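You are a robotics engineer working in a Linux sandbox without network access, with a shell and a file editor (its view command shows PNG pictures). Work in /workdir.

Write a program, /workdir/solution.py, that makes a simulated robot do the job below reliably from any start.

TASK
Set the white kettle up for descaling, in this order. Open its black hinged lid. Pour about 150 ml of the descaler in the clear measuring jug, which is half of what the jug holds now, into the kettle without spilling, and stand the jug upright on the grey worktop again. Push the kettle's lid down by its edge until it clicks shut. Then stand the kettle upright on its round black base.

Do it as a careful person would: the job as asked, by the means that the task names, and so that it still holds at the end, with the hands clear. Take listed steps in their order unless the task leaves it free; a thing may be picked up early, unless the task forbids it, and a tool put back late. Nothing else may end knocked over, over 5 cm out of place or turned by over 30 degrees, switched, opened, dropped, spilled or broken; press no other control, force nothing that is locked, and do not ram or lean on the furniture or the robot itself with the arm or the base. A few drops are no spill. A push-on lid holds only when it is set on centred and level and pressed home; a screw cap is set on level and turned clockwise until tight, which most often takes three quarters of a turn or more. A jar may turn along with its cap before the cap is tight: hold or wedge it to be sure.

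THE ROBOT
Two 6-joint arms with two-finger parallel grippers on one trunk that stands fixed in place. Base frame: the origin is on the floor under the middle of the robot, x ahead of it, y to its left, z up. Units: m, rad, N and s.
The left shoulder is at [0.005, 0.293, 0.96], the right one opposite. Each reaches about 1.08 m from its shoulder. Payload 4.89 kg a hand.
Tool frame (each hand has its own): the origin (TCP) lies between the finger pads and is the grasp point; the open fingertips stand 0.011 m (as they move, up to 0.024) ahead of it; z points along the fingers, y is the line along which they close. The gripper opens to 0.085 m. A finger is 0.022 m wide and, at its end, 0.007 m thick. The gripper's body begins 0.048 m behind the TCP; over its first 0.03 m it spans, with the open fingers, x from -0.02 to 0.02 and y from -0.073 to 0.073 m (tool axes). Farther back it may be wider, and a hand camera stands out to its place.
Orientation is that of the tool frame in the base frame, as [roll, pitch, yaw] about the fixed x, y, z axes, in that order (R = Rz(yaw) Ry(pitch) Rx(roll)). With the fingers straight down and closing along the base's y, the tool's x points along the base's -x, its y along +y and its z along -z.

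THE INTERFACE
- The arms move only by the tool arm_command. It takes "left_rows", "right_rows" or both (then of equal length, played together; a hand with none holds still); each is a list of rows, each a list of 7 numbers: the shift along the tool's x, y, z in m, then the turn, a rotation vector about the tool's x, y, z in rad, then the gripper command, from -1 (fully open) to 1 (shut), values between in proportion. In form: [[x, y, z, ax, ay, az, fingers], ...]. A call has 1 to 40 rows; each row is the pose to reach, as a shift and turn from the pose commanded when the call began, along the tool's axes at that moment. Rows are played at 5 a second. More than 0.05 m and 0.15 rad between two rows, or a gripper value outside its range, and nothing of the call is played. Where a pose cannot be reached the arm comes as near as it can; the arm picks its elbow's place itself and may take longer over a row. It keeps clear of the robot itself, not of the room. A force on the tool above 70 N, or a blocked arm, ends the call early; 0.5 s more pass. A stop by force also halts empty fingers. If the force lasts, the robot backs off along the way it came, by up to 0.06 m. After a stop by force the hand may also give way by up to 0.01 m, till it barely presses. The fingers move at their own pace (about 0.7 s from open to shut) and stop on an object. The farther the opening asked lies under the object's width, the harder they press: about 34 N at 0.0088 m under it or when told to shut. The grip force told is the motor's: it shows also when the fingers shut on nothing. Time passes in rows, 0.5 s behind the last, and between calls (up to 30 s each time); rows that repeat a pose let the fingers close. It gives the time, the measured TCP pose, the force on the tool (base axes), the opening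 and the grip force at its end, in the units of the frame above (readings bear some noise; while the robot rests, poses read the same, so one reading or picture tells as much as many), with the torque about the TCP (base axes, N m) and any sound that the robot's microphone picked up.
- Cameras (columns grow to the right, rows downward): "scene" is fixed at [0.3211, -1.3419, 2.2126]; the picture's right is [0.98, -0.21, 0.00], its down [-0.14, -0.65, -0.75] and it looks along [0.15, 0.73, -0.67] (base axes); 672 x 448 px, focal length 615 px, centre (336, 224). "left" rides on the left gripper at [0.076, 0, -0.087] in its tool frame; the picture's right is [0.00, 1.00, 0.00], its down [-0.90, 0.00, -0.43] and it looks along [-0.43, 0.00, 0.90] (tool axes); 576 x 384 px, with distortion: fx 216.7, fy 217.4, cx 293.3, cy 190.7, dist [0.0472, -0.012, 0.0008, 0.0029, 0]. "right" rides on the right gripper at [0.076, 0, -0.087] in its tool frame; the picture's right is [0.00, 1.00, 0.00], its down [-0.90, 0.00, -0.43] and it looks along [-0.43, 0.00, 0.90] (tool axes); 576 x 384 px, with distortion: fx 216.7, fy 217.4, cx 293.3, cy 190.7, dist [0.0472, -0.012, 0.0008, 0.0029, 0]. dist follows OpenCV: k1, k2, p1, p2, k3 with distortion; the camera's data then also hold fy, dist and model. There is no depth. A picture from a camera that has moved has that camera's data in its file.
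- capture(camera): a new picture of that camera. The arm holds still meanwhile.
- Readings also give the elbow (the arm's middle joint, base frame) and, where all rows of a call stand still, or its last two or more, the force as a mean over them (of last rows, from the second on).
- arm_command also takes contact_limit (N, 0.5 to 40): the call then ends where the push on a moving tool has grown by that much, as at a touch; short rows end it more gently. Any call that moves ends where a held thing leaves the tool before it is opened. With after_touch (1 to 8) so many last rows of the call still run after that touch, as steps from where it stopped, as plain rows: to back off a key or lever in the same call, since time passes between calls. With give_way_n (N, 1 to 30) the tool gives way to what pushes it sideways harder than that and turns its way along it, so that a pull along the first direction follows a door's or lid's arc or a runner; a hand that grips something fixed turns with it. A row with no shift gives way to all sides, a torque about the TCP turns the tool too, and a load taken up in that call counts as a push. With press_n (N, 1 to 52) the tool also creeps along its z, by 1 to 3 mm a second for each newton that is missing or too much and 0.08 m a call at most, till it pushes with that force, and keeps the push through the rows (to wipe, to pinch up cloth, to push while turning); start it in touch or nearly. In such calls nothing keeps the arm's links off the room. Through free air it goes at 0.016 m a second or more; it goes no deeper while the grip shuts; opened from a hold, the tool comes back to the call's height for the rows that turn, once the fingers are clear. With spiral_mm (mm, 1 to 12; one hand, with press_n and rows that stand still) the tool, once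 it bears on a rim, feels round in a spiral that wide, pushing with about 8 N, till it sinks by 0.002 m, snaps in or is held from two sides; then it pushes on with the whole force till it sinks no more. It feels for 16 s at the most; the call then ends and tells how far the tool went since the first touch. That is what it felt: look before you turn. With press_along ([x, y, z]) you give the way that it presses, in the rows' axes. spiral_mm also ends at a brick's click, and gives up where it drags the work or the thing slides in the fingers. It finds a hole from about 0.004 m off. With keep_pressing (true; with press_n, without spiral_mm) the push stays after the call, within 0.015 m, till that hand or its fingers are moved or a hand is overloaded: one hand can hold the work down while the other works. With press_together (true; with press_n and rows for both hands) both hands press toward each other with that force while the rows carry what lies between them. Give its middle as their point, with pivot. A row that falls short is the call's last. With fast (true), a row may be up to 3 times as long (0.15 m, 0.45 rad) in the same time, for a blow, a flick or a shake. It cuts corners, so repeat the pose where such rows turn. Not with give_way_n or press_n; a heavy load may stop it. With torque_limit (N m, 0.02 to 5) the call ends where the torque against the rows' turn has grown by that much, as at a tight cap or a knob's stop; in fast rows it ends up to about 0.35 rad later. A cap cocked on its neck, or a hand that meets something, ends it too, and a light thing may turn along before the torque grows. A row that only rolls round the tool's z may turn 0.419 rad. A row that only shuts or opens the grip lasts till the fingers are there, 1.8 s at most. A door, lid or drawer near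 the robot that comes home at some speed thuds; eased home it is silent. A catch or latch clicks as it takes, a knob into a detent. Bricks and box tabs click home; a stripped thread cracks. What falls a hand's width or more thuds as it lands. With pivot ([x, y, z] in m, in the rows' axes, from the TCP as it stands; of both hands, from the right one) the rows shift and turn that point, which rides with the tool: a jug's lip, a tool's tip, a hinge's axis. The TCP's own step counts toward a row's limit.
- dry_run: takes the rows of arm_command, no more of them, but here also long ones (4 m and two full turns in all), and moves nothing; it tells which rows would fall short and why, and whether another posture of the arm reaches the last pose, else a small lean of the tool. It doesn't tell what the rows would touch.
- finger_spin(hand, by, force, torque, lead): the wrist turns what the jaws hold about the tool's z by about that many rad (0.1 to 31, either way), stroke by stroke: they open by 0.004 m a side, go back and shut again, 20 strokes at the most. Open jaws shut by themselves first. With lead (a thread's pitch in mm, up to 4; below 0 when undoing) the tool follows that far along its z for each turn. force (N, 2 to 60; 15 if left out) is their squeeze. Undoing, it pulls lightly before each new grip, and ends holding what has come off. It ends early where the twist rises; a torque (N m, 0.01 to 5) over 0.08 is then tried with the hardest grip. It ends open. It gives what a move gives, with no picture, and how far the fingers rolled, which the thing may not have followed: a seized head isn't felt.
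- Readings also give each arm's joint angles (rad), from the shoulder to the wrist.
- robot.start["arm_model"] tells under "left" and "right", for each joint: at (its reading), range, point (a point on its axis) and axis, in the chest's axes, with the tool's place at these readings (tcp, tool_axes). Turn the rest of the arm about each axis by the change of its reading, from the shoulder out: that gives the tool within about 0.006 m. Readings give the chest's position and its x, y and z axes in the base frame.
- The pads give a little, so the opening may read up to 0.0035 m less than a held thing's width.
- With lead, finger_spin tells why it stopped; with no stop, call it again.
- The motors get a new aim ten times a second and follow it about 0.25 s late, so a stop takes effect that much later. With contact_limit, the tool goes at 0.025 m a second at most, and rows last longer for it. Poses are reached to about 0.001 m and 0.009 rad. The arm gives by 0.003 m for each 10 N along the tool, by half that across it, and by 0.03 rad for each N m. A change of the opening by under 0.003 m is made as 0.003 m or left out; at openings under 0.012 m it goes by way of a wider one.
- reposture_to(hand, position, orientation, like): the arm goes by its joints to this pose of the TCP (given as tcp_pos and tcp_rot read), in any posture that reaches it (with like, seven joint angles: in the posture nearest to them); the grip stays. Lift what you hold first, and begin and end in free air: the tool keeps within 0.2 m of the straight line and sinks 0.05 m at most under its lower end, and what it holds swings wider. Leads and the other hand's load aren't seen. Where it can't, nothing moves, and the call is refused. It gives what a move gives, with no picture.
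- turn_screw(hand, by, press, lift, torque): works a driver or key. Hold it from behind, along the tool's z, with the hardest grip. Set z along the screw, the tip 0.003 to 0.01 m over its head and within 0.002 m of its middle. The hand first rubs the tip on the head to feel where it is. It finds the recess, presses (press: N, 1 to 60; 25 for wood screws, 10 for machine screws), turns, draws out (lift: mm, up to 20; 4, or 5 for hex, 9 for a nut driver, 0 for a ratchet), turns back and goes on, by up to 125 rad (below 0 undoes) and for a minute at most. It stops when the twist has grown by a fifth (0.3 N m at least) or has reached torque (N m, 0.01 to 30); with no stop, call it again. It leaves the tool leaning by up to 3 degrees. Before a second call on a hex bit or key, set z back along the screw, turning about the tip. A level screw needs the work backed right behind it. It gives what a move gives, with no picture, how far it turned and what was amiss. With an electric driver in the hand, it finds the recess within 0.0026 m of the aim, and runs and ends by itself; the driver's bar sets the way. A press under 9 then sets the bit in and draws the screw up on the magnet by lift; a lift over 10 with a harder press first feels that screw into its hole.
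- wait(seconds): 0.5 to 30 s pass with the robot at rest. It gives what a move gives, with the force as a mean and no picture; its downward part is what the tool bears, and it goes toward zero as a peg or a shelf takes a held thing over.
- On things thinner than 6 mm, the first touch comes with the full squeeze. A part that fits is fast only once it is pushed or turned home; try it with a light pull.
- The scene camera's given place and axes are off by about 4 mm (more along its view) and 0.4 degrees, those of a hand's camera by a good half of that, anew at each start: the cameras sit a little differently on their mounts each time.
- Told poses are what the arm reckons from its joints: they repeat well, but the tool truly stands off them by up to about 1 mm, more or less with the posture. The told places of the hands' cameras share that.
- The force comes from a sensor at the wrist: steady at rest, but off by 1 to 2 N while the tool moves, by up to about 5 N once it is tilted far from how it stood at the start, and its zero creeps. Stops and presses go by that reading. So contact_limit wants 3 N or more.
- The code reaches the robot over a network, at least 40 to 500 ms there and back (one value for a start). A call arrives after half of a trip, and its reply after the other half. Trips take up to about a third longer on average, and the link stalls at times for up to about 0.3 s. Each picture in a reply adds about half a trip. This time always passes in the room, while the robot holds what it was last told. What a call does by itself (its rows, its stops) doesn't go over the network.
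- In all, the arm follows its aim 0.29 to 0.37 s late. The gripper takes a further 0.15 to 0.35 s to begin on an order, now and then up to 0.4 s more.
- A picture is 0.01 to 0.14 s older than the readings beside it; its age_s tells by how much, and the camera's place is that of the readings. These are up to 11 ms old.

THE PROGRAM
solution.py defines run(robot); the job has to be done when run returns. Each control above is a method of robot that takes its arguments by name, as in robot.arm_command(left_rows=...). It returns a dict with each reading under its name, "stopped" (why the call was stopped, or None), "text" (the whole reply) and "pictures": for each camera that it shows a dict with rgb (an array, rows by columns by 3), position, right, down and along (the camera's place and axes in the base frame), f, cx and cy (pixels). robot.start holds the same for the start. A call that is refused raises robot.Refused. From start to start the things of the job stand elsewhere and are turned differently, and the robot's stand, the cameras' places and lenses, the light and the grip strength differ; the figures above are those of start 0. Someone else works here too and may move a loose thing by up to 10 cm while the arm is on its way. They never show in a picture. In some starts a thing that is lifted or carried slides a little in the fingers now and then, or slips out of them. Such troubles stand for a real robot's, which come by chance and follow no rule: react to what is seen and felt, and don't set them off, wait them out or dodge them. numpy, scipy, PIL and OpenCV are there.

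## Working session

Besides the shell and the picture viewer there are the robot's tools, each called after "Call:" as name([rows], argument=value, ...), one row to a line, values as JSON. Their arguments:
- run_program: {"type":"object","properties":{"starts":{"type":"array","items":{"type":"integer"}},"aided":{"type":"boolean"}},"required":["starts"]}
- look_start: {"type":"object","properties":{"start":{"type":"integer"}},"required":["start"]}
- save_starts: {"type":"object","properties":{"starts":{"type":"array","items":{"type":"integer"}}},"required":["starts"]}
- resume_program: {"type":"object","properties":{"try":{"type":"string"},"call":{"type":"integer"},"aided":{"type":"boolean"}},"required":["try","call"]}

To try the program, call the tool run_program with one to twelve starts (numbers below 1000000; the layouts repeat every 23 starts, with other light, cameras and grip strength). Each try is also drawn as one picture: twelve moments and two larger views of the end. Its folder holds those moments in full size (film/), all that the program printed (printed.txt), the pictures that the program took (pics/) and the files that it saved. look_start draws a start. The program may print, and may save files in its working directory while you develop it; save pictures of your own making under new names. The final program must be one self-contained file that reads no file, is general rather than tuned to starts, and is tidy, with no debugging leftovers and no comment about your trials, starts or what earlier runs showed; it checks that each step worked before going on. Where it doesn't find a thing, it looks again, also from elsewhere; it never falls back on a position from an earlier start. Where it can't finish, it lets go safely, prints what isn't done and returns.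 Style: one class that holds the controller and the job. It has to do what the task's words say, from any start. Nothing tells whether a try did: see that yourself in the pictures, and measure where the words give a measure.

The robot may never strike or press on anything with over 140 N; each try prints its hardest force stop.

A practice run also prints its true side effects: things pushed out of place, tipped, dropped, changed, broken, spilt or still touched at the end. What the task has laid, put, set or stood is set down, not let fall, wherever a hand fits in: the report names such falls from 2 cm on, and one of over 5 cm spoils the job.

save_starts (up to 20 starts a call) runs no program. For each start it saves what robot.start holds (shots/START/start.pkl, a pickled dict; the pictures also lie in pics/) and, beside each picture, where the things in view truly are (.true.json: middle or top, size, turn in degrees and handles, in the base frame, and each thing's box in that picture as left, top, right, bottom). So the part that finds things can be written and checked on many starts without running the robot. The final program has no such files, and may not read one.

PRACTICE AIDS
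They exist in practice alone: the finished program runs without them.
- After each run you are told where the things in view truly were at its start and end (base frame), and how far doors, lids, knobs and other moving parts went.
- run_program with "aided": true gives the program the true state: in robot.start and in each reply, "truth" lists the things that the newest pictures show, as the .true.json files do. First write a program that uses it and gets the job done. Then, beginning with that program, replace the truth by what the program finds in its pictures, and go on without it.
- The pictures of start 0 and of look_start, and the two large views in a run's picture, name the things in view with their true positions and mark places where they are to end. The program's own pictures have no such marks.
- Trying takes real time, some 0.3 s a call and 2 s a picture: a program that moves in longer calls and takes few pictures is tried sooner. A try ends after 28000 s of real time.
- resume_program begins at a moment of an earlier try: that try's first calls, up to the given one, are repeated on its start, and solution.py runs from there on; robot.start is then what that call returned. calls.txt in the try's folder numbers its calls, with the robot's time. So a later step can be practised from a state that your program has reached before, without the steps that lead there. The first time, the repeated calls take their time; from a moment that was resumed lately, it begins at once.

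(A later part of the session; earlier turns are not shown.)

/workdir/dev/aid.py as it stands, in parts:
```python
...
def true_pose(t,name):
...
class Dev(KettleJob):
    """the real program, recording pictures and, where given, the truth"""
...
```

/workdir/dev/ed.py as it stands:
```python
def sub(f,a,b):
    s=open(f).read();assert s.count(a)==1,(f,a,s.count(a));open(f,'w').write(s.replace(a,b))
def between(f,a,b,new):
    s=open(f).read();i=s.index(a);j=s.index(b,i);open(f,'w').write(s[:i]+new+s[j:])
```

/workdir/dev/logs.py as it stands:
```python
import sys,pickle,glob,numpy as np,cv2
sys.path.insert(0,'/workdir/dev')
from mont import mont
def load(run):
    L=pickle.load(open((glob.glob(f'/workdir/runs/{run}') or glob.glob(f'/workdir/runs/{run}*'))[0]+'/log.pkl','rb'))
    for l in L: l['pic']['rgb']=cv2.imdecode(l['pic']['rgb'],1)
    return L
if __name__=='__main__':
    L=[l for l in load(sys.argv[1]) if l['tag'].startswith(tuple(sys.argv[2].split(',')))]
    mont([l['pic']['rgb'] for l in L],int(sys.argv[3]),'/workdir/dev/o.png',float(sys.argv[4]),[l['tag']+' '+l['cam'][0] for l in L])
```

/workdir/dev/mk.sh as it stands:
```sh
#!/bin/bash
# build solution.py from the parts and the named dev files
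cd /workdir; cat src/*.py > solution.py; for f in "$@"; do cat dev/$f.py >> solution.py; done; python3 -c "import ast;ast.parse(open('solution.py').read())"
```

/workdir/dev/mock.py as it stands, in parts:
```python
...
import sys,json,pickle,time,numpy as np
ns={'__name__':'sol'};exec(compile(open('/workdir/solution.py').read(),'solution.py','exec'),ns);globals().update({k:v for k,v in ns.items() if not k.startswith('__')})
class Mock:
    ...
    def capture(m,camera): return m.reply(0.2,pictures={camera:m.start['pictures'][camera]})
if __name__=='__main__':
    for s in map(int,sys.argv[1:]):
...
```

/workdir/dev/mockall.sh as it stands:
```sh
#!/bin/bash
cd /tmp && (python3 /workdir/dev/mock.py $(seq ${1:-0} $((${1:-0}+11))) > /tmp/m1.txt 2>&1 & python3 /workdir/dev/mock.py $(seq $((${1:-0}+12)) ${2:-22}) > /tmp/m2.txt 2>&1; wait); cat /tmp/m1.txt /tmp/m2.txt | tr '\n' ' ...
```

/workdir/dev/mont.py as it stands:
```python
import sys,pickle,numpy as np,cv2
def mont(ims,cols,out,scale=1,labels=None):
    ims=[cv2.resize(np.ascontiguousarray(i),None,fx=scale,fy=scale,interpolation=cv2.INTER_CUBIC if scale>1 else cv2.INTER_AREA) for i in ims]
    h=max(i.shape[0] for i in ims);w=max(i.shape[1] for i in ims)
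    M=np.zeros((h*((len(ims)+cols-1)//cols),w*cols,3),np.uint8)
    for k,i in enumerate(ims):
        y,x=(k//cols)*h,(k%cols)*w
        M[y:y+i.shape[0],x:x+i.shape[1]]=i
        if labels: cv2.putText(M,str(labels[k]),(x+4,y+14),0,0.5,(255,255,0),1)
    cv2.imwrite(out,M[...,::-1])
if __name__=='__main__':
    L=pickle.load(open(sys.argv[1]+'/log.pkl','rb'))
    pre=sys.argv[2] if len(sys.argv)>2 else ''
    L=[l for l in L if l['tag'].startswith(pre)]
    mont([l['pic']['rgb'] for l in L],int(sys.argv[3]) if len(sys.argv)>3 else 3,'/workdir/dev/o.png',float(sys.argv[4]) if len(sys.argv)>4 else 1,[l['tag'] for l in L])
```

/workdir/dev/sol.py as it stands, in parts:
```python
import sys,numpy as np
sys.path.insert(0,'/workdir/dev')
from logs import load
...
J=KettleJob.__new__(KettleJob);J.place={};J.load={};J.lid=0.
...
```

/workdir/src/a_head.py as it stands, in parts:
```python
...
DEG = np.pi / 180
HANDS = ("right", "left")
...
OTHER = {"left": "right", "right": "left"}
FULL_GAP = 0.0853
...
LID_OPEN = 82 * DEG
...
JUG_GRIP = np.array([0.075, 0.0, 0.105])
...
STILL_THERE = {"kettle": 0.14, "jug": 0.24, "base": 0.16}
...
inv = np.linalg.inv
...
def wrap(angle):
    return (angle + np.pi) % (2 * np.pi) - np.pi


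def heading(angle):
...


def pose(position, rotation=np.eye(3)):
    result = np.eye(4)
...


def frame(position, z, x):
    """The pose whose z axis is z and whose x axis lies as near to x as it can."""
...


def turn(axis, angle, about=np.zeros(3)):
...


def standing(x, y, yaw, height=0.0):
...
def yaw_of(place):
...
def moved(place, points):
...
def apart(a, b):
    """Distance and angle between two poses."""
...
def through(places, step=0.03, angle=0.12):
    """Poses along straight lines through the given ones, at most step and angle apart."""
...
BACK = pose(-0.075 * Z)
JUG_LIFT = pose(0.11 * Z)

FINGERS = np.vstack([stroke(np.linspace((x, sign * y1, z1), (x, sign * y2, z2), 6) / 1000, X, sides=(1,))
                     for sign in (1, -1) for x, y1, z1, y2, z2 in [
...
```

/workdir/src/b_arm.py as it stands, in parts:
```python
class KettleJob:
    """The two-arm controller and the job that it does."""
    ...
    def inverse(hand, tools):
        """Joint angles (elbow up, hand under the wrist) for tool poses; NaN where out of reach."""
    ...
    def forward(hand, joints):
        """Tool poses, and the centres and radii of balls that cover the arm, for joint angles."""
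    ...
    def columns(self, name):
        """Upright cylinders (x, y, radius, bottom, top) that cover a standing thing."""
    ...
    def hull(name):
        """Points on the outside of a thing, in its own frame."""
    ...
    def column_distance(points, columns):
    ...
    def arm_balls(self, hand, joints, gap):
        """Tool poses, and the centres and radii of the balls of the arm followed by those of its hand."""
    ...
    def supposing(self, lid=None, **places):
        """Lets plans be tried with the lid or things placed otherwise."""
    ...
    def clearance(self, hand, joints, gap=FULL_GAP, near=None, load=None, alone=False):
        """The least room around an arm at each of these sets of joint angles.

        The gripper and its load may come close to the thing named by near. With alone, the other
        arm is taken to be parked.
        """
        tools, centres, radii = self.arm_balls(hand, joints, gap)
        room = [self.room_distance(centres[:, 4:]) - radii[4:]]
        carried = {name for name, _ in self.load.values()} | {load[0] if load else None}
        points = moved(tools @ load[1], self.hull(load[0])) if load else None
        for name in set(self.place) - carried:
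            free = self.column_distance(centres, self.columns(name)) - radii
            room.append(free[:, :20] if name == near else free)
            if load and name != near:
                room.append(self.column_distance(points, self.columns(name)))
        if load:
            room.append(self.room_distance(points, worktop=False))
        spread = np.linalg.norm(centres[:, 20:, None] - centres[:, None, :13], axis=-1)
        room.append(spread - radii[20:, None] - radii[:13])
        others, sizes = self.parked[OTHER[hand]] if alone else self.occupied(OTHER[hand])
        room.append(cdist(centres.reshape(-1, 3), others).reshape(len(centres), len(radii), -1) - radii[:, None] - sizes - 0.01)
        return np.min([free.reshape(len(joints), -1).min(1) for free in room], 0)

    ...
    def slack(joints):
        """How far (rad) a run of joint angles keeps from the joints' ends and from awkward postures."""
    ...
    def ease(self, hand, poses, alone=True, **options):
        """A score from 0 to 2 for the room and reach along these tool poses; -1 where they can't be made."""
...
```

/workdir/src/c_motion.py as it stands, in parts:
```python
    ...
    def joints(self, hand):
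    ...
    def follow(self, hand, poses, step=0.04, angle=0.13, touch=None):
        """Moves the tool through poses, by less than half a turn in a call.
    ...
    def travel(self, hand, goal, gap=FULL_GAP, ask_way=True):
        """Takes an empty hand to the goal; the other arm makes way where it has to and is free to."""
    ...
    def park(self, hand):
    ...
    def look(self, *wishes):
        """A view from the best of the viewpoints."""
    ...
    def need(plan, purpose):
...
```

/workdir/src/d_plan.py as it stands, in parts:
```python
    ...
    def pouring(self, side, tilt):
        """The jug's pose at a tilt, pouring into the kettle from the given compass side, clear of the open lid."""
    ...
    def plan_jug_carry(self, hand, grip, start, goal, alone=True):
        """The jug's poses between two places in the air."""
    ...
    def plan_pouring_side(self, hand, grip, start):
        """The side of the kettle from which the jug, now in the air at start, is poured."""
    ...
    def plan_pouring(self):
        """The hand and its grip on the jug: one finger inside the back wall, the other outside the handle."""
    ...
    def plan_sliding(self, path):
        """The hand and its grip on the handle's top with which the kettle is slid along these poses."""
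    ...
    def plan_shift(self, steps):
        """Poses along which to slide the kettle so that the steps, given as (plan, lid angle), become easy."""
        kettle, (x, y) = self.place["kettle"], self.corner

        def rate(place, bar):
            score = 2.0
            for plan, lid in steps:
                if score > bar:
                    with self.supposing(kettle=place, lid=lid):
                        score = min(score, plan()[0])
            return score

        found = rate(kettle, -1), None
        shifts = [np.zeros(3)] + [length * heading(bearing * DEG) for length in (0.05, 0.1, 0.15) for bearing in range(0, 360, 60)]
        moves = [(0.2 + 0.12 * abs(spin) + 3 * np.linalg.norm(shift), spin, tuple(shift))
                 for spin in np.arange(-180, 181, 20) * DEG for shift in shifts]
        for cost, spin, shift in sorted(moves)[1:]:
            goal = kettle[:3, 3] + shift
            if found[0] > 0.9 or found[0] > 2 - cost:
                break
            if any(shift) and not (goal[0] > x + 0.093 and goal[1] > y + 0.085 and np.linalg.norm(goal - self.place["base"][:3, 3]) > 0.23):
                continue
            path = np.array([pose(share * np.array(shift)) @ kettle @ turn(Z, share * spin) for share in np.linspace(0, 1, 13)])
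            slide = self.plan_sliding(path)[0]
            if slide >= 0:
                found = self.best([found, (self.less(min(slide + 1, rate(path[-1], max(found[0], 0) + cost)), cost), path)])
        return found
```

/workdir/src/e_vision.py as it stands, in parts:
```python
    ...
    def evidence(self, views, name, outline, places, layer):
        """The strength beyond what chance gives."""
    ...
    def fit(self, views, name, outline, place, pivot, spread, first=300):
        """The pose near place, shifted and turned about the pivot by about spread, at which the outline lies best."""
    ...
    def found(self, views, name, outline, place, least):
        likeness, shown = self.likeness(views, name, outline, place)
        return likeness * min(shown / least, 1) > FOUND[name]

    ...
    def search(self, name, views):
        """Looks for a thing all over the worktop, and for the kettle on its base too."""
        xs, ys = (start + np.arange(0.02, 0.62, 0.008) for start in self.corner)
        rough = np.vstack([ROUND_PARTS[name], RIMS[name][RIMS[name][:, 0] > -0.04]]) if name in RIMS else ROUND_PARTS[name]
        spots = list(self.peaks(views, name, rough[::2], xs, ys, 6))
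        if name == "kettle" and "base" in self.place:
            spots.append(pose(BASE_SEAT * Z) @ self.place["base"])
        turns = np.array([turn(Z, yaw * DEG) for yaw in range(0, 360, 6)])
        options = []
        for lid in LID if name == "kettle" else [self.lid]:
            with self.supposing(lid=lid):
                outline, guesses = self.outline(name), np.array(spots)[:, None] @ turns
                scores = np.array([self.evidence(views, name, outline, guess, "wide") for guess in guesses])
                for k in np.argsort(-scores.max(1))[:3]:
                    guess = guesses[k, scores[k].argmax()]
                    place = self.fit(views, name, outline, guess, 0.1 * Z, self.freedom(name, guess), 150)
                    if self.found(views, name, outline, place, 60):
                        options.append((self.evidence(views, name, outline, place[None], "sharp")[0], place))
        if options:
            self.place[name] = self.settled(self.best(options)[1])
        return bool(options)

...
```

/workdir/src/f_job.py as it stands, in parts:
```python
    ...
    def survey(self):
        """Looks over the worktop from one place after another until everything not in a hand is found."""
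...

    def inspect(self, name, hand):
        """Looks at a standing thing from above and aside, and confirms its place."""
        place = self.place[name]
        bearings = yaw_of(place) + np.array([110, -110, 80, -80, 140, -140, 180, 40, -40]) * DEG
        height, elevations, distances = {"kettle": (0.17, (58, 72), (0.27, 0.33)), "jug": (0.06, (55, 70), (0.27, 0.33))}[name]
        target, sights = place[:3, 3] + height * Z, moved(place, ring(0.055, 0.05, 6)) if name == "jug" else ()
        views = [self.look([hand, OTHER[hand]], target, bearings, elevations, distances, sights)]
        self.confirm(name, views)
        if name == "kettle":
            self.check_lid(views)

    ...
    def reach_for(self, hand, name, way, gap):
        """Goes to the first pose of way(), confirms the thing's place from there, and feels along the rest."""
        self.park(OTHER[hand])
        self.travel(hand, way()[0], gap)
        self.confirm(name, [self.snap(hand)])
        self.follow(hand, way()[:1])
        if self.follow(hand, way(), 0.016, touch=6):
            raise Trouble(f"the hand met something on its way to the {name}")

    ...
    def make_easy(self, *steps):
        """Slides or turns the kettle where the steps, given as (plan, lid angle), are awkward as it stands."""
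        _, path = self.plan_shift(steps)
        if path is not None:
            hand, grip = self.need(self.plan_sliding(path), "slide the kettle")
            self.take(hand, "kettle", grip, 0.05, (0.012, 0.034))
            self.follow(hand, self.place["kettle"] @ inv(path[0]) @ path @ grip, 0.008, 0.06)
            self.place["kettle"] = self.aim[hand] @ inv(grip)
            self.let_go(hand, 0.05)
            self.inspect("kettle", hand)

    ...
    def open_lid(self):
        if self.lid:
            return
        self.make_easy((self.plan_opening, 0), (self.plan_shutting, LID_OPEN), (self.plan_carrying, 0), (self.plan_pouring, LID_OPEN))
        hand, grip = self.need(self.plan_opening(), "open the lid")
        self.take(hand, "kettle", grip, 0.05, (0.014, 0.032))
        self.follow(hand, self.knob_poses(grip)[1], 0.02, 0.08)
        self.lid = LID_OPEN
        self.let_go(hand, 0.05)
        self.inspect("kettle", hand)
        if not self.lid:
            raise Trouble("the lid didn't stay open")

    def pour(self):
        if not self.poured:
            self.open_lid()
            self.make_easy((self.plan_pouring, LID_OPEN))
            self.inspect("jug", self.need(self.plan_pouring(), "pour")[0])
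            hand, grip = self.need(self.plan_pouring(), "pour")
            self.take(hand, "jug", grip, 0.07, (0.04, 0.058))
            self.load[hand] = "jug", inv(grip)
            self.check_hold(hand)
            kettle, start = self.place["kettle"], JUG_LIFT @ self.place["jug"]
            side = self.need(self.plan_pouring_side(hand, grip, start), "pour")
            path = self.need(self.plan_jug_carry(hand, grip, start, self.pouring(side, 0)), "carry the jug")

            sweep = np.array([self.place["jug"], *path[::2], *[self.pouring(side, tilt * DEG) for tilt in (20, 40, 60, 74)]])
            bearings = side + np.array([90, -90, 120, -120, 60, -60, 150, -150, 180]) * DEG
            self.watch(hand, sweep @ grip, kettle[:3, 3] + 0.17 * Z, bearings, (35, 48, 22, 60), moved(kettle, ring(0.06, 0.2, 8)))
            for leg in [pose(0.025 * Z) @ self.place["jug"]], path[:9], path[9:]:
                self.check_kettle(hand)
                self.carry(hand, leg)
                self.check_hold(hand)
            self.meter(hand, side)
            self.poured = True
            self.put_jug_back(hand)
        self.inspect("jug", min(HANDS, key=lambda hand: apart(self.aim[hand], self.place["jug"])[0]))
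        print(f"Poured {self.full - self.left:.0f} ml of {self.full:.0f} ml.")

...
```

```bash
cd /workdir && cat > /tmp/e.py <<'EOF'
import sys;sys.path.insert(0,'/workdir/dev')
from ed import *
sub('src/a_head.py','JUG_LIFT = pose(0.11 * Z)\n','JUG_LIFT = pose(0.11 * Z)\nTURNS = np.array([turn(Z, yaw * DEG) for yaw in range(0, 360, 6)])\n')
sub('src/e_vision.py','''        turns = np.array([turn(Z, yaw * DEG) for yaw in range(0, 360, 6)])\n''','')
sub('src/e_vision.py','np.array(spots)[:, None] @ turns','np.array(spots)[:, None] @ TURNS')
sub('src/e_vision.py','''        likeness, shown = self.likeness(views, name, outline, place)
        if likeness < STILL_THERE''','''        if name == "jug" and not hand:
            spin = TURNS[self.evidence(views, name, outline, place @ TURNS, "wide").argmax()]
            if abs(yaw_of(spin)) > 15 * DEG:
                place = self.fit(views, name, outline, place @ spin, pivot, spread)
        likeness, shown = self.likeness(views, name, outline, place)
        if likeness < STILL_THERE''')
sub('src/f_job.py','''    def inspect(self, name, hand):
        """Looks at a standing thing from above and aside, and confirms its place."""
        place = self.place[name]
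''','''    def inspect(self, name):
        """Looks at a standing thing from above and aside, best with the nearer hand, and confirms its place."""
        place = self.place[name]
        hands = sorted(HANDS, key=lambda hand: apart(self.aim[hand], place)[0])
''')
sub('src/f_job.py','self.look([hand, OTHER[hand]], target','self.look(hands, target')
s=open('src/f_job.py').read().replace('self.inspect("kettle", hand)','self.inspect("kettle")');open('src/f_job.py','w').write(s)
sub('src/f_job.py','''            self.make_easy((self.plan_pouring, LID_OPEN))
            self.inspect("jug", self.need(self.plan_pouring(), "pour")[0])
''','''            self.inspect("jug")
            self.make_easy((self.plan_pouring, LID_OPEN))
''')
sub('src/f_job.py','''self.inspect("jug", min(HANDS, key=lambda hand: apart(self.aim[hand], self.place["jug"])[0]))''','self.inspect("jug")')
sub('src/f_job.py','''        self.follow(hand, way()[:1])
''','''        self.travel(hand, way()[0], gap)
''')
EOF
python3 /tmp/e.py
cat > dev/x9.py <<'EOF'
def run(robot):
    import re
    s=Dev(robot);h='right';s.park(h)
    for elbow,bend in (1.4,0.0),(1.4,1.0),(1.4,2.0),(1.4,2.6),(1.4,3.1),(1.4,3.7),(1.4,4.3):
        out=[]
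        for r0 in -1.5,1.5:
            q0=np.array([-0.9,-0.2,elbow,bend,1.9,r0])
            try: s.follow(h,s.forward(h,np.linspace(s.joints(h),q0,30))[0][1:],0.049,0.148)
            except Trouble as t: print(t,s.joints(h));return
            for r in r0+np.arange(-1.25,1.3,0.5):
                q1=q0.copy();q1[5]=r;q2=q1.copy();q2[4]=2.9
                Q=np.vstack([np.linspace(q0,q1,7)[1:],np.linspace(q1,q2,26)[1:]]);P=inv(s.aim[h])@s.forward(h,Q)[0]
                t=robot.dry_run(right_rows=np.column_stack([P[:,:3,3],Rotation.from_matrix(P[:,:3,:3]).as_rotvec(),-np.ones(len(P))]).tolist())['text']
                m=re.search(r'\(row (\d+): ([^;]*);',t)
                out.append('%.2f:%s'%(r,'%.2f'%Q[int(m[1])-1,4] if m else '-'))
                if m: s.ev.append(m[2])
        print('bend',bend,*out)
    print(set(s.ev))
EOF
dev/mk.sh aid x9
```

```text
(no output)
```

Call:
run_program(starts=[0], aided=true)

```text
start 0: the program ran to its end; ended at 118 s after 113 calls; force stops 0; side effects: none; picture: runs/044_start0/film.png
truly, at the start (base frame, m): kettle lid middle [0.527, -0.05, 1.109], turned to -0.0 degrees (shut 0.0, open 82.0); measuring jug middle [0.464, 0.215, 0.982], turned 87.0 degrees; kettle middle [0.535, -0.077, 1.008], turned -73.0 degrees; sink unit worktop top [0.649, -0.025, 0.91], turned -90.0 degrees; kettle base top [0.818, -0.075, 0.927], turned -155.0 degrees; kettle switch middle [0.45, -0.128, 0.932], turned to -0.0 degrees (shut 0.0, open 14.0)
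truly, at the end (base frame, m): kettle lid middle [0.527, -0.05, 1.109], turned to -0.0 degrees (shut 0.0, open 82.0); measuring jug middle [0.464, 0.215, 0.982], turned 87.0 degrees; kettle middle [0.535, -0.077, 1.008], turned -73.0 degrees; sink unit worktop top [0.649, -0.025, 0.91], turned -90.0 degrees; kettle base top [0.818, -0.075, 0.927], turned -155.0 degrees
truly, parts that move: kettle lid turns from 0 (shut) to 82 (open) degrees: -0 at the start, -0 to -0 on the way, -0 at the end; kettle switch turns from 0 (shut) to 14 (open) degrees: -0 at the start, -0 to -0 on the way, -0 at the end
bend 0.0 -2.75:- -2.25:1.94 -1.75:1.98 -1.25:2.14 -0.75:2.42 -0.25:- 0.25:- 0.75:1.98 1.25:1.94 1.75:2.10 2.25:2.30 2.75:-
bend 1.0 -2.75:- -2.25:2.66 -1.75:2.70 -1.25:2.90 -0.75:- -0.25:- 0.25:- 0.75:2.66 1.25:2.66 1.75:2.82 2.25:- 2.75:-
bend 2.0 -2.75:- -2.25:2.58 -1.75:2.62 -1.25:2.82 -0.75:- -0.25:- 0.25:- 0.75:2.58 1.25:2.58 1.75:2.74 2.25:- 2.75:-
bend 2.6 -2.75:- -2.25:2.58 -1.75:2.62 -1.25:2.78 -0.75:- -0.25:- 0.25:- 0.75:2.58 1.25:2.58 1.75:2.74 2.25:- 2.75:-
bend 3.1 -2.75:- -2.25:2.58 -1.75:2.62 -1.25:2.82 -0.75:- -0.25:- 0.25:- 0.75:2.62 1.25:2.58 1.75:2.74 2.25:- 2.75:-
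bend 3.7 -2.75:2.78 -2.25:2.66 -1.75:2.66 -1.25:2.86 -0.75:- -0.25:- 0.25:2.82 0.75:2.70 1.25:2.66 1.75:2.78 2.25:- 2.75:-
bend 4.3 -2.75:2.58 -2.25:2.58 -1.75:2.66 -1.25:2.86 -0.75:2.90 -0.25:2.70 0.25:2.58 0.75:2.58 1.25:2.62 1.75:2.82 2.25:2.90 2.75:2.82
{"the arm would meet the robot's body"}
```

```bash
cd /workdir && cat > /tmp/ts.py <<'EOF'
import sys,re;sys.path.insert(0,'/workdir/dev')
from sol import *
D=[]
for l in open('/workdir/runs/044_start0/printed.txt'):
    if l.startswith('bend'):
        w=l.split();b=float(w[1])
        for x in w[2:]:
            r,y=x.split(':');D.append((b,float(r),float(y) if y!='-' else None))
last=None
for b,r,y in D:
    q=np.array([[-0.9,-0.2,1.4,b,(y or 2.92)-0.02,r]]);T,c,rad=J.arm_balls('right',q,FULL_GAP);c=c[0]
    s=np.linalg.norm(c[20:,None]-c[None,:13],axis=-1)-rad[20:,None]-rad[:13]
    s2=np.linalg.norm(c[20:,None]-c[None,13:15],axis=-1)-rad[20:,None]-rad[13:15]
    loc=moved(inv(T[0]),c[13:14])[0]
    if b!=last: print('\nbend',b)
    last=b
    if y: print('  r%.2f y%s: %.0f%s %.0f'%(r,y,s.min()*1000,np.unravel_index(s.argmin(),s.shape).__repr__().replace('np.int64','').replace('(','').replace(')','').replace(' ','').join('[]'),s2.min()*1000),end='')
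EOF
python3 /tmp/ts.py
```

```text
bend 0.0
  r-2.25 y1.94: -7[4,10] 58  r-1.75 y1.98: -4[4,10] 56  r-1.25 y2.14: -14[8,12] 23  r-0.75 y2.42: -48[8,12] -8  r0.75 y1.98: -7[5,10] 56  r1.25 y1.94: -3[5,10] 58  r1.75 y2.1: -7[5,10] 49  r2.25 y2.3: -7[5,10] 26
bend 1.0
  r-2.25 y2.66: 39[6,12] 10  r-1.75 y2.7: 31[6,12] 11  r-1.25 y2.9: 31[6,12] -9  r0.75 y2.66: 32[9,12] 12  r1.25 y2.66: 33[7,12] 12  r1.75 y2.82: 31[7,12] 9
bend 2.0
  r-2.25 y2.58: 70[6,12] 17  r-1.75 y2.62: 70[6,12] 19  r-1.25 y2.82: 33[8,12] -14  r0.75 y2.58: 71[7,12] 19  r1.25 y2.58: 71[7,12] 21  r1.75 y2.74: 68[7,12] 18
bend 2.6
  r-2.25 y2.58: 72[6,12] 17  r-1.75 y2.62: 60[8,12] 19  r-1.25 y2.78: 18[8,12] -15  r0.75 y2.58: 72[7,12] 19  r1.25 y2.58: 76[7,12] 21  r1.75 y2.74: 63[13,12] 18
bend 3.1
  r-2.25 y2.58: 64[6,12] 17  r-1.75 y2.62: 40[8,12] 19  r-1.25 y2.82: -4[8,12] -14  r0.75 y2.62: 58[7,12] 15  r1.25 y2.58: 70[11,12] 21  r1.75 y2.74: 43[13,12] 18
bend 3.7
  r-2.75 y2.78: 17[6,12] 13  r-2.25 y2.66: 34[6,12] 10  r-1.75 y2.66: 6[8,12] 15  r-1.25 y2.86: -37[8,12] -12  r0.25 y2.82: 16[7,12] -26  r0.75 y2.7: 26[7,12] 9  r1.25 y2.66: 37[13,12] 12  r1.75 y2.78: 10[13,12] 14
bend 4.3
  r-2.75 y2.58: 12[6,12] 24  r-2.25 y2.58: -5[8,11] 17  r-1.75 y2.66: -28[8,11] 15  r-1.25 y2.86: -56[8,12] -12  r-0.75 y2.9: -58[9,12] -46  r-0.25 y2.7: -21[9,12] -38  r0.25 y2.58: 13[7,12] 5  r0.75 y2.58: 14[7,12] 19  r1.25 y2.62: -1[13,11] 16  r1.75 y2.82: -26[13,11] 9  r2.25 y2.9: -38[13,12] 4  r2.75 y2.82: -20[13,12] -4
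```

```bash
cd /workdir && cat > /tmp/e.py <<'EOF'
import sys;sys.path.insert(0,'/workdir/dev')
from ed import *
sub('src/b_arm.py','''        room.append(spread - radii[20:, None] - radii[:13])
''','''        room.append(spread - radii[20:, None] - radii[:13])
        fold = 2.56 + 0.3 * np.sin(joints[:, 5] - 1) ** 2  # the yaw at which the gripper meets its own wrist
        room.append(0.2 * (fold - joints[:, 4]))
''')
EOF
python3 /tmp/e.py; dev/mk.sh aid && dev/mockall.sh
```

```text
0: slide4 W P W Done.   sim 215 calls 87 cpu 9.5 
1: W P W Done.   sim 189 calls 77 cpu 4.7 
2: slide4 W P W Done.   sim 222 calls 88 cpu 5.8 
3: slide4 routeX1.4 W P W Done.   sim 217 calls 88 cpu 5.2 
4: slide4 W P W Done.   sim 210 calls 87 cpu 7.7 
5: W P W Done.   sim 188 calls 78 cpu 3.7 
6: slide4 W P W Done.   sim 207 calls 84 cpu 4.0 
7: slide4 slide1 W P slide1 W Done.   sim 277 calls 105 cpu 22.8 
8: slide4 W P W Done.   sim 201 calls 85 cpu 9.9 
9: slide4 W P W Done.   sim 210 calls 85 cpu 17.5 
10: slide4 W P W Done.   sim 205 calls 84 cpu 16.8 
11: slide4 W P W Done.   sim 215 calls 86 cpu 20.4 
12: slide4 W P W Done.   sim 204 calls 85 cpu 6.2 
13: slide4 W P W Done.   sim 210 calls 84 cpu 6.0 
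14: slide4 route1.0 W routeX1.2 P W Done.   sim 228 calls 89 cpu 5.9 
15: slide4 W P W Done.   sim 211 calls 85 cpu 4.2 
16: slide4 W P W Done.   sim 220 calls 87 cpu 9.0 
17: slide4 W P W Done.   sim 196 calls 82 cpu 3.5 
18: slide4 W P W Done.   sim 204 calls 84 cpu 3.1 
19: W P W Done.   sim 188 calls 77 cpu 3.5 
20: slide4 W P W Done.   sim 212 calls 86 cpu 5.4 
21: W P W Done.   sim 176 calls 75 cpu 3.3 
22: slide4 W P W Done.   sim 210 calls 84 cpu 18.4 
```

```bash
cd /workdir && cat > dev/mc.py <<'EOF'
"""random layouts through the mock: mc.py first count [push]"""
import sys,io,contextlib;sys.path.insert(0,'/workdir/dev')
from mock import *
import mock
def layouts():
    R=[]
    for s in range(23):
        m=Mock(s);w=m.T['sink unit worktop']['top'];c=np.array([w[0]-0.311,w[1]-0.29])
        R.append(np.r_[c,*[true_pose(m.T,n)[:2,3]-c for n in('kettle','jug','base')]])
    return np.array(R)
def sample(seed,R,push):
    g=np.random.default_rng(seed)
    while 1:
        c=np.array([g.choice(R[:,0]),g.choice(R[:,1])]);p=g.uniform(R[:,2:].min(0)-0.01,R[:,2:].max(0)+0.01).reshape(3,2);y=g.uniform(-np.pi,np.pi,3)
        if push: p[g.integers(3)]+=heading(g.uniform(0,6.28))[:2]*g.uniform(0.03,0.1)
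        P={n:standing(*(c+q),a) for n,q,a in zip(('kettle','jug','base'),p,y)}
        J=KettleJob.__new__(KettleJob);J.place=P;J.lid=0
        ok=all(J.column_distance(moved(P[a],J.hull(a)),J.columns(b)).min()>0.012 for a,b in(('kettle','jug'),('kettle','base'),('jug','base'),('jug','kettle')))
        ok&=p[0,0]>0.07 and p[1,0]>0.05 and p[0,1]>0.07 and p[2,1]>0.08 and p[2,0]<0.515 and p[1,1]<0.52 and np.hypot(*(p[1]-[0.385,0.486]))>0.13 and np.hypot(*(p[2]-[0.385,0.486]))>0.16
        if ok: return tuple(c),P
class Random(Mocked):
    def find_corner(s,views): s.corner=s.robot.layout[0];return True
    def search(s,name,views):
        s.place.setdefault(name,s.robot.layout[1][name]);return True
if __name__=='__main__':
    R=layouts()
    if len(sys.argv)<2: print(R.min(0).round(3),R.max(0).round(3));sys.exit()
    push=len(sys.argv)>3
    for seed in range(int(sys.argv[1]),int(sys.argv[1])+int(sys.argv[2])):
        m=Mock(seed%23);m.layout=sample(seed,R,push);t=time.time();o=io.StringIO()
        with contextlib.redirect_stdout(o): Random(m).run()
        o=o.getvalue().replace('\n',' ').replace('Poured 150 ml of 300 ml.','P')
        print(seed,o,'cpu %.0f'%(time.time()-t),*['%s(%.3f %.3f %.0f)'%(n[0],*(P[:2,3]-m.layout[0]),yaw_of(P)/DEG) for n,P in m.layout[1].items()],np.round(m.layout[0],2),flush=True)
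EOF
cd /tmp; python3 /workdir/dev/mc.py; (timeout 560 python3 /workdir/dev/mc.py 0 50 > /tmp/c1.txt 2>&1 & timeout 560 python3 /workdir/dev/mc.py 100 50 push > /tmp/c2.txt 2>&1; wait); wc -l /tmp/c1.txt /tmp/c2.txt; grep -h "Trouble\|blind\|Not done\|Error" /tmp/c1.txt /tmp/c2.txt | sed 's/Trouble at [0-9]* s://g' | cut -c1-330
```

```text
[ 0.338 -0.365  0.076  0.076  0.067  0.395  0.389  0.086] [ 0.388 -0.265  0.213  0.276  0.211  0.521  0.518  0.264]
   50 /tmp/c1.txt
   50 /tmp/c2.txt
  100 total
44 slide4  no way to pour.  no way to pour.  no way to pour.  no way to pour.  no way to pour. Not done: pouring the descaler, shutting the lid, standing the kettle on its base.  cpu 26 k(0.106 0.155 -58) j(0.215 0.408 64) b(0.507 0.108 42) [ 0.39 -0.32]
114 slide4 blind P W Done.  cpu 4 k(0.088 0.161 5) j(0.241 0.478 141) b(0.475 0.162 -141) [ 0.39 -0.36]
121 slide4  no way to pour.  no way to pour.  no way to pour.  no way to pour.  no way to pour. Not done: pouring the descaler, shutting the lid, standing the kettle on its base.  cpu 14 k(0.195 0.198 66) j(0.114 0.398 -63) b(0.470 0.081 114) [ 0.39 -0.32]
126 slide4 blind P W Done.  cpu 12 k(0.213 0.080 159) j(0.217 0.403 11) b(0.424 0.260 -135) [ 0.34 -0.32]
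```

```bash
cd /tmp && cat > /tmp/dbg.py <<'EOF'
import sys;sys.path.insert(0,'/workdir/dev')
from mc import *
R=layouts()
for a in sys.argv[1:]:
    seed=int(a.rstrip('p'));m=Mock(seed%23);m.layout=sample(seed,R,a[-1]=='p');s=Random(m);s.survey()
    print(a,'before',[round(f()[0],2) for f in(s.plan_opening,s.plan_carrying)]);k0=s.place['kettle'];s.open_lid()
    print('kettle',(s.place['kettle']-k0)[:2,3].round(3),yaw_of(k0)/DEG,yaw_of(s.place['kettle'])/DEG)
    jug=s.place['jug']
    for hand,flip in itertools.product(HANDS,(1,-1)):
        grip=frame(JUG_GRIP,-Z-0.06*X,flip*Y);P=through([jug@grip,JUG_LIFT@jug@grip]);q=s.inverse(hand,P)
        print(hand,flip,'take',round(s.ease(hand,P,gap=0.07,near='jug'),2),'slack %.2f'%s.slack(q),q[0].round(2),'side',s.plan_pouring_side(hand,grip,JUG_LIFT@jug))
        spout=yaw_of(s.place['kettle'])+np.pi
        print('   ',[(round(wrap(side)/DEG),round(s.ease(hand,[s.pouring(side,t)@grip for t in np.linspace(0,74*DEG,12)],gap=0.05,near='kettle',load=('jug',inv(grip))),1),round(s.plan_jug_carry(hand,grip,JUG_LIFT@jug,s.pouring(side,0))[0],1)) for side in spout+np.arange(-90,91,30)*DEG].__repr__().replace('np.float64',''))
EOF
python3 /tmp/dbg.py 44 121p
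```

```text
44 before [2.0, -1.0]
slide4 kettle [ 0.025 -0.043] -58.33369837226975 -58.33369837226975
right 1 take -1.0 slack -1.00 [0.63 0.89 0.59 1.43 1.6  1.09] side (-1.0, None)
    [(32, (1.6), -1.0), (62, 2, -1.0), (92, (1.3), -1.0), (122, 2, -1.0), (152, 2, -1.0), (-178, 2, -1.0), (-148, (1.4), -1.0)]
right -1 take -1.0 slack -1.00 [ 0.63  0.89  0.59  1.43  1.6  -2.05] side (-1.0, None)
    [(32, (1.6), -1.0), (62, 2, -1.0), (92, -1.0, -1.0), (122, -1.0, -1.0), (152, (1.0), -1.0), (-178, 2, -1.0), (-148, 2, -1.0)]
left 1 take 2 slack 1.01 [ 0.19  0.34  1.5   1.82  1.51 -0.27] side (-1.0, None)
    [(32, -1.0, -1.0), (62, -1.0, 2.0), (92, -1.0, 2.0), (122, -1.0, 2.0), (152, -1.0, 2.0), (-178, -1.0, -1.0), (-148, -1.0, -1.0)]
left -1 take 0.21 slack 0.03 [0.19 0.34 1.5  1.82 1.51 2.87] side (-1.0, None)
    [(32, -1.0, -1.0), (62, -1.0, -1.0), (92, -1.0, 0.0), (122, -1.0, 0.0), (152, -1.0, 0.0), (-178, -1.0, -1.0), (-148, -1.0, -1.0)]
121p before [1.4, -1.0]
slide4 kettle [0. 0.] 66.30448787516555 26.30448787516555
right 1 take -1.0 slack -0.19 [ 0.51  0.36  1.48  1.84  1.51 -3.09] side (-1.0, None)
    [(116, 2, -1.0), (146, 2, -1.0), (176, -1.0, -1.0), (-154, -1.0, -1.0), (-124, -1.0, -1.0), (-94, -1.0, -1.0), (-64, -1.0, -1.0)]
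right -1 take -1.0 slack 0.99 [0.51 0.36 1.48 1.84 1.51 0.05] side (np.float64(0.15775456169806837), np.float64(2.815294411664911))
    [(116, -1.0, (0.5)), (146, -1.0, -1.0), (176, -1.0, (0.7)), (-154, -1.0, (0.7)), (-124, -1.0, (0.7)), (-94, -1.0, (0.7)), (-64, -1.0, (0.7))]
left 1 take -1.0 slack 0.72 [ 0.5   0.34  1.48  1.78  1.6  -2.18] side (-1.0, None)
    [(116, -1.0, (0.6)), (146, -1.0, (0.3)), (176, -1.0, (0.3)), (-154, -1.0, -1.0), (-124, -1.0, -1.0), (-94, -1.0, -1.0), (-64, -1.0, -1.0)]
left -1 take -1.0 slack 0.99 [0.5  0.34 1.48 1.78 1.6  0.96] side (-1.0, None)
    [(116, -1.0, (0.4)), (146, -1.0, (0.7)), (176, -1.0, (0.7)), (-154, -1.0, (0.7)), (-124, -1.0, -1.0), (-94, -1.0, -1.0), (-64, -1.0, -1.0)]
```

```bash
cd /tmp && cat > /tmp/dbg2.py <<'EOF'
import sys;sys.path.insert(0,'/workdir/dev')
from mc import *
R=layouts()
for a in sys.argv[1:]:
    seed=int(a.rstrip('p'));m=Mock(seed%23);m.layout=sample(seed,R,a[-1]=='p');s=Random(m);s.survey();K=s.place['kettle'];x,y=s.corner
    print(a)
    for shift in [np.zeros(3)]+[l*heading(b*DEG) for l in(0.1,) for b in range(0,360,60)]:
        g=K[:3,3]+shift;out=[]
        if any(shift) and not (g[0]>x+0.093 and g[1]>y+0.085 and np.linalg.norm(g-s.place['base'][:3,3])>0.23): print(shift.round(2),'out');continue
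        for spin in np.arange(-180,180,40)*DEG:
            path=np.array([pose(h*shift)@K@turn(Z,h*spin) for h in np.linspace(0,1,13)]);sl=s.plan_sliding(path)[0];r=[]
            for plan,lid in (s.plan_opening,0),(s.plan_shutting,LID_OPEN),(s.plan_carrying,0),(s.plan_pouring,LID_OPEN):
                with s.supposing(kettle=path[-1],lid=lid): r.append(plan()[0])
            out.append('%4d:'%round(spin/DEG)+''.join('-' if v<0 else str(min(9,int(v*5))) for v in[sl]+r))
        print(shift[:2].round(2),*out)
EOF
python3 /tmp/dbg2.py 44 121p
```

```text
44
[0. 0.] -180:989-- -140:9893- -100:9995-  -60:9994-  -20:999--   20:9796-   60:9-9--  100:979--  140:9697-
[0.1 0. ] -180:9896- -140:9996- -100:9695-  -60:9992-  -20:9994-   20:9598-   60:9-8--  100:978--  140:959--
[0.05 0.09] -180:-89-- -140:579-- -100:9795-  -60:9994-  -20:9993-   20:97980   60:9-8-0  100:578-0  140:-79--
[-0.05  0.09  0.  ] out
[-0.1  0.   0. ] out
[-0.05 -0.09  0.  ] out
[ 0.05 -0.09  0.  ] out
121p
[0. 0.] -180:999-- -140:999-- -100:959--  -60:9-8--  -20:978--   20:959--   60:-792-  100:-99--  140:-595-
[0.1 0.  0. ] out
[0.05 0.09] -180:3591- -140:379-- -100:308--  -60:2-8--  -20:378--   20:478--   60:-58--  100:-59--  140:-79--
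[-0.05  0.09] -180:-79-- -140:-99-- -100:-59--  -60:--8--  -20:-79--   20:-79--   60:-89--  100:-79--  140:-79--
[-0.1  0. ] -180:9994- -140:999-- -100:979--  -60:9-9--  -20:699--   20:-79--   60:-89--  100:-89--  140:-995-
[-0.05 -0.09] -180:999-9 -140:999-9 -100:959-9  -60:9-9-7  -20:979--   20:9599-   60:289--  100:-995-  140:-7954
[ 0.05 -0.09  0.  ] out
```

```bash
cd /workdir && cat > /tmp/e.py <<'EOF'
import sys;sys.path.insert(0,'/workdir/dev')
from ed import *
between('src/d_plan.py','        def rate(place, bar):','        shifts = [np.zeros(3)] + [length * heading(bearing * DEG) for length in (0.05','''        def rate(place, bar):
            score = 2.0
            for plan, lid in steps:
                with self.supposing(kettle=place, lid=lid):
                    score = min(score, plan()[0])
                if score < bar:
                    return -1.0
            return score

        found = rate(kettle, 0), None
''')
sub('src/d_plan.py','''rate(path[-1], max(found[0], 0) + cost)), cost), path)])
        return found''','''rate(path[-1], found[0] + cost if found[0] >= 0 else 0)), cost), path)])
        return found if found[0] >= 0 or len(steps) == 1 else self.plan_shift(steps[:-1])''')
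sub('src/d_plan.py','''so that the steps, given as (plan, lid angle), become easy."""''','''so that the steps, given as (plan, lid angle), or else the first ones, become easy."""''')
sub('src/f_job.py','''(self.plan_opening, 0), (self.plan_shutting, LID_OPEN), (self.plan_carrying, 0), (self.plan_pouring, LID_OPEN))''','''(self.plan_opening, 0), (self.plan_shutting, LID_OPEN), (self.plan_pouring, LID_OPEN), (self.plan_carrying, 0))''')
EOF
python3 /tmp/e.py; dev/mk.sh aid && dev/mockall.sh; cd /tmp; python3 /workdir/dev/mc.py 44 1;  python3 /workdir/dev/mc.py 121 1 push
```

```text
0: slide4 W P W Done.   sim 215 calls 87 cpu 6.9 
1: W P W Done.   sim 189 calls 77 cpu 3.7 
2: slide4 W P W Done.   sim 222 calls 88 cpu 5.3 
3: slide4 routeX1.1 W P W Done.   sim 217 calls 88 cpu 4.4 
4: slide4 W P W Done.   sim 210 calls 87 cpu 7.3 
5: W P W Done.   sim 188 calls 78 cpu 3.0 
6: slide4 W P W Done.   sim 207 calls 84 cpu 3.6 
7: slide4 slide1 W P slide1 W Done.   sim 260 calls 100 cpu 12.1 
8: slide4 W P W Done.   sim 201 calls 85 cpu 8.9 
9: slide4 W P W Done.   sim 210 calls 85 cpu 16.0 
10: slide4 W P W Done.   sim 205 calls 84 cpu 20.0 
11: slide4 W P W Done.   sim 215 calls 86 cpu 14.3 
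12: slide4 W P W Done.   sim 204 calls 85 cpu 5.5 
13: slide4 W P W Done.   sim 210 calls 84 cpu 6.2 
14: slide4 W routeX0.9 P W Done.   sim 228 calls 89 cpu 5.0 
15: slide4 W P W Done.   sim 211 calls 85 cpu 3.4 
16: slide4 W P W Done.   sim 220 calls 87 cpu 7.9 
17: slide4 W P W Done.   sim 196 calls 82 cpu 3.1 
18: slide4 W P W Done.   sim 204 calls 84 cpu 2.8 
19: W P W Done.   sim 188 calls 77 cpu 3.3 
20: slide4 W P W Done.   sim 212 calls 86 cpu 4.2 
21: W P W Done.   sim 176 calls 75 cpu 3.1 
22: slide4 W P W Done.   sim 210 calls 84 cpu 11.1 
44 slide4 slide1 W P slide1 W Done.  cpu 16 k(0.106 0.155 -58) j(0.215 0.408 64) b(0.507 0.108 42) [ 0.39 -0.32]
121 slide4 W P slide1 W Done.  cpu 21 k(0.195 0.198 66) j(0.114 0.398 -63) b(0.470 0.081 114) [ 0.39 -0.32]
```

```bash
cd /tmp; cp /workdir/solution.py /tmp/sol_mc.py; sed -i "s#open('/workdir/solution.py')#open(__import__('os').environ.get('SOL','/workdir/solution.py'))#" /workdir/dev/mock.py; (SOL=/tmp/sol_mc.py nohup nice python3 /workdir/dev/mc.py 200 150 > /tmp/c1.txt 2>&1; SOL=/tmp/sol_mc.py nohup nice python3 /workdir/dev/mc.py 400 150 push > /tmp/c2.txt 2>&1) > /dev/null 2>&1 & sleep 1
```

```text
(no output)
```

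Call:
run_program(starts=[62,59], aided=true)

```text
start 62: the program ran to its end; ended at 450 s after 199 calls; force stops 0; side effects: none; picture: runs/045_start62/film.png
truly, at the start (base frame, m): kettle lid middle [0.535, -0.199, 1.109], turned to -0.0 degrees (shut 0.0, open 82.0); measuring jug middle [0.525, 0.055, 0.982], turned -86.0 degrees; kettle middle [0.532, -0.171, 1.008], turned 97.0 degrees; sink unit worktop top [0.699, -0.075, 0.91], turned -90.0 degrees; kettle base top [0.876, -0.101, 0.927], turned -2.0 degrees
truly, at the end (base frame, m): kettle lid middle [0.91, -0.065, 1.13], turned to -0.0 degrees (shut 0.0, open 82.0); measuring jug middle [0.525, 0.055, 0.982], turned -85.0 degrees; kettle middle [0.92, -0.094, 1.03], turned -71.0 degrees; sink unit worktop top [0.699, -0.075, 0.91], turned -90.0 degrees
truly, parts that move: kettle lid turns from 0 (shut) to 82 (open) degrees: -0 at the start, -0 to 82 on the way, -0 at the end; kettle switch turns from 0 (shut) to 14 (open) degrees: -0 at the start, -0 to -0 on the way, 0 at the end; top sink unit drawer slides from 0 (shut) to 475 (open) mm: 0 at the start, 0 to 0 on the way, 0 at the end; second sink unit drawer slides from 0 (shut) to 475 (open) mm: 0 at the start, 0 to 0 on the way, 0 at the end; tap spout turns from 0 (shut) to 60 (open) degrees: 0 at the start, 0 to 0 on the way, 0 at the end; top left spares cabinet drawer slides from 0 (shut) to 117 (open) mm: 0 at the start, 0 to 0 on the way, 0 at the end; middle left spares cabinet drawer slides from 0 (shut) to 117 (open) mm: 0 at the start, 0 to 0 on the way, 0 at the end; bottom left spares cabinet drawer slides from 0 (shut) to 117 (open) mm: 0 at the start, 0 to 0 on the way, 0 at the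 end
Poured 156 ml of 300 ml.
Trouble at 303 s: the kettle met something on its way.
Trouble at 314 s: the right arm didn't get there: it fell short.
Done.

start 59: the program ran to its end; ended at 483 s after 202 calls; force stops 0; side effects: kettle base was pushed out of place; picture: runs/045_start59/film.png
truly, at the start (base frame, m): kettle lid middle [0.436, -0.038, 1.109], turned to -0.0 degrees (shut 0.0, open 82.0); measuring jug middle [0.431, 0.192, 0.982], turned -23.0 degrees; kettle middle [0.464, -0.039, 1.008], turned -1.0 degrees; sink unit worktop top [0.649, -0.025, 0.91], turned -90.0 degrees; kettle base top [0.85, -0.078, 0.927], turned 11.0 degrees; kettle switch middle [0.487, -0.136, 0.932], turned to -0.0 degrees (shut 0.0, open 14.0)
truly, at the end (base frame, m): kettle lid middle [0.852, -0.255, 1.118], turned to -0.0 degrees (shut 0.0, open 82.0); measuring jug middle [0.432, 0.194, 0.982], turned -23.0 degrees; kettle middle [0.857, -0.263, 1.014], turned -76.0 degrees; sink unit worktop top [0.649, -0.025, 0.91], turned -90.0 degrees; kettle base top [0.83, -0.072, 0.927], turned 70.0 degrees
truly, parts that move: kettle lid turns from 0 (shut) to 82 (open) degrees: -0 at the start, -0 to 82 on the way, -0 at the end; kettle switch turns from 0 (shut) to 14 (open) degrees: -0 at the start, -0 to -0 on the way, -0 at the end; top sink unit drawer slides from 0 (shut) to 475 (open) mm: 0 at the start, 0 to 0 on the way, 0 at the end; second sink unit drawer slides from 0 (shut) to 475 (open) mm: 0 at the start, 0 to 0 on the way, 0 at the end; tap spout turns from 0 (shut) to 60 (open) degrees: 0 at the start, 0 to 0 on the way, 0 at the end; tap lever turns from 0 (shut) to 40 (open) degrees: -0 at the start, -0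 to -0 on the way, -0 at the end; top left spares cabinet drawer slides from 0 (shut) to 117 (open) mm: 0 at the start, 0 to 0 on the way, 0 at the end; middle left spares cabinet drawer slides from 0 (shut) to 117 (open) mm: 0 at the start, 0 to 0 on the way, 0 at the end
Trouble at 58 s: the hand met something on its way to the kettle.
Poured 146 ml of 294 ml.
Trouble at 448 s: the right arm didn't get there: it fell short.
Trouble at 464 s: the hand caught on something as it drew back.
Trouble at 467 s: the hand caught on something as it drew back.
Trouble at 470 s: the hand caught on something as it drew back.
Trouble at 476 s: the hand caught on something as it drew back.
Not done: standing the kettle on its base.
```

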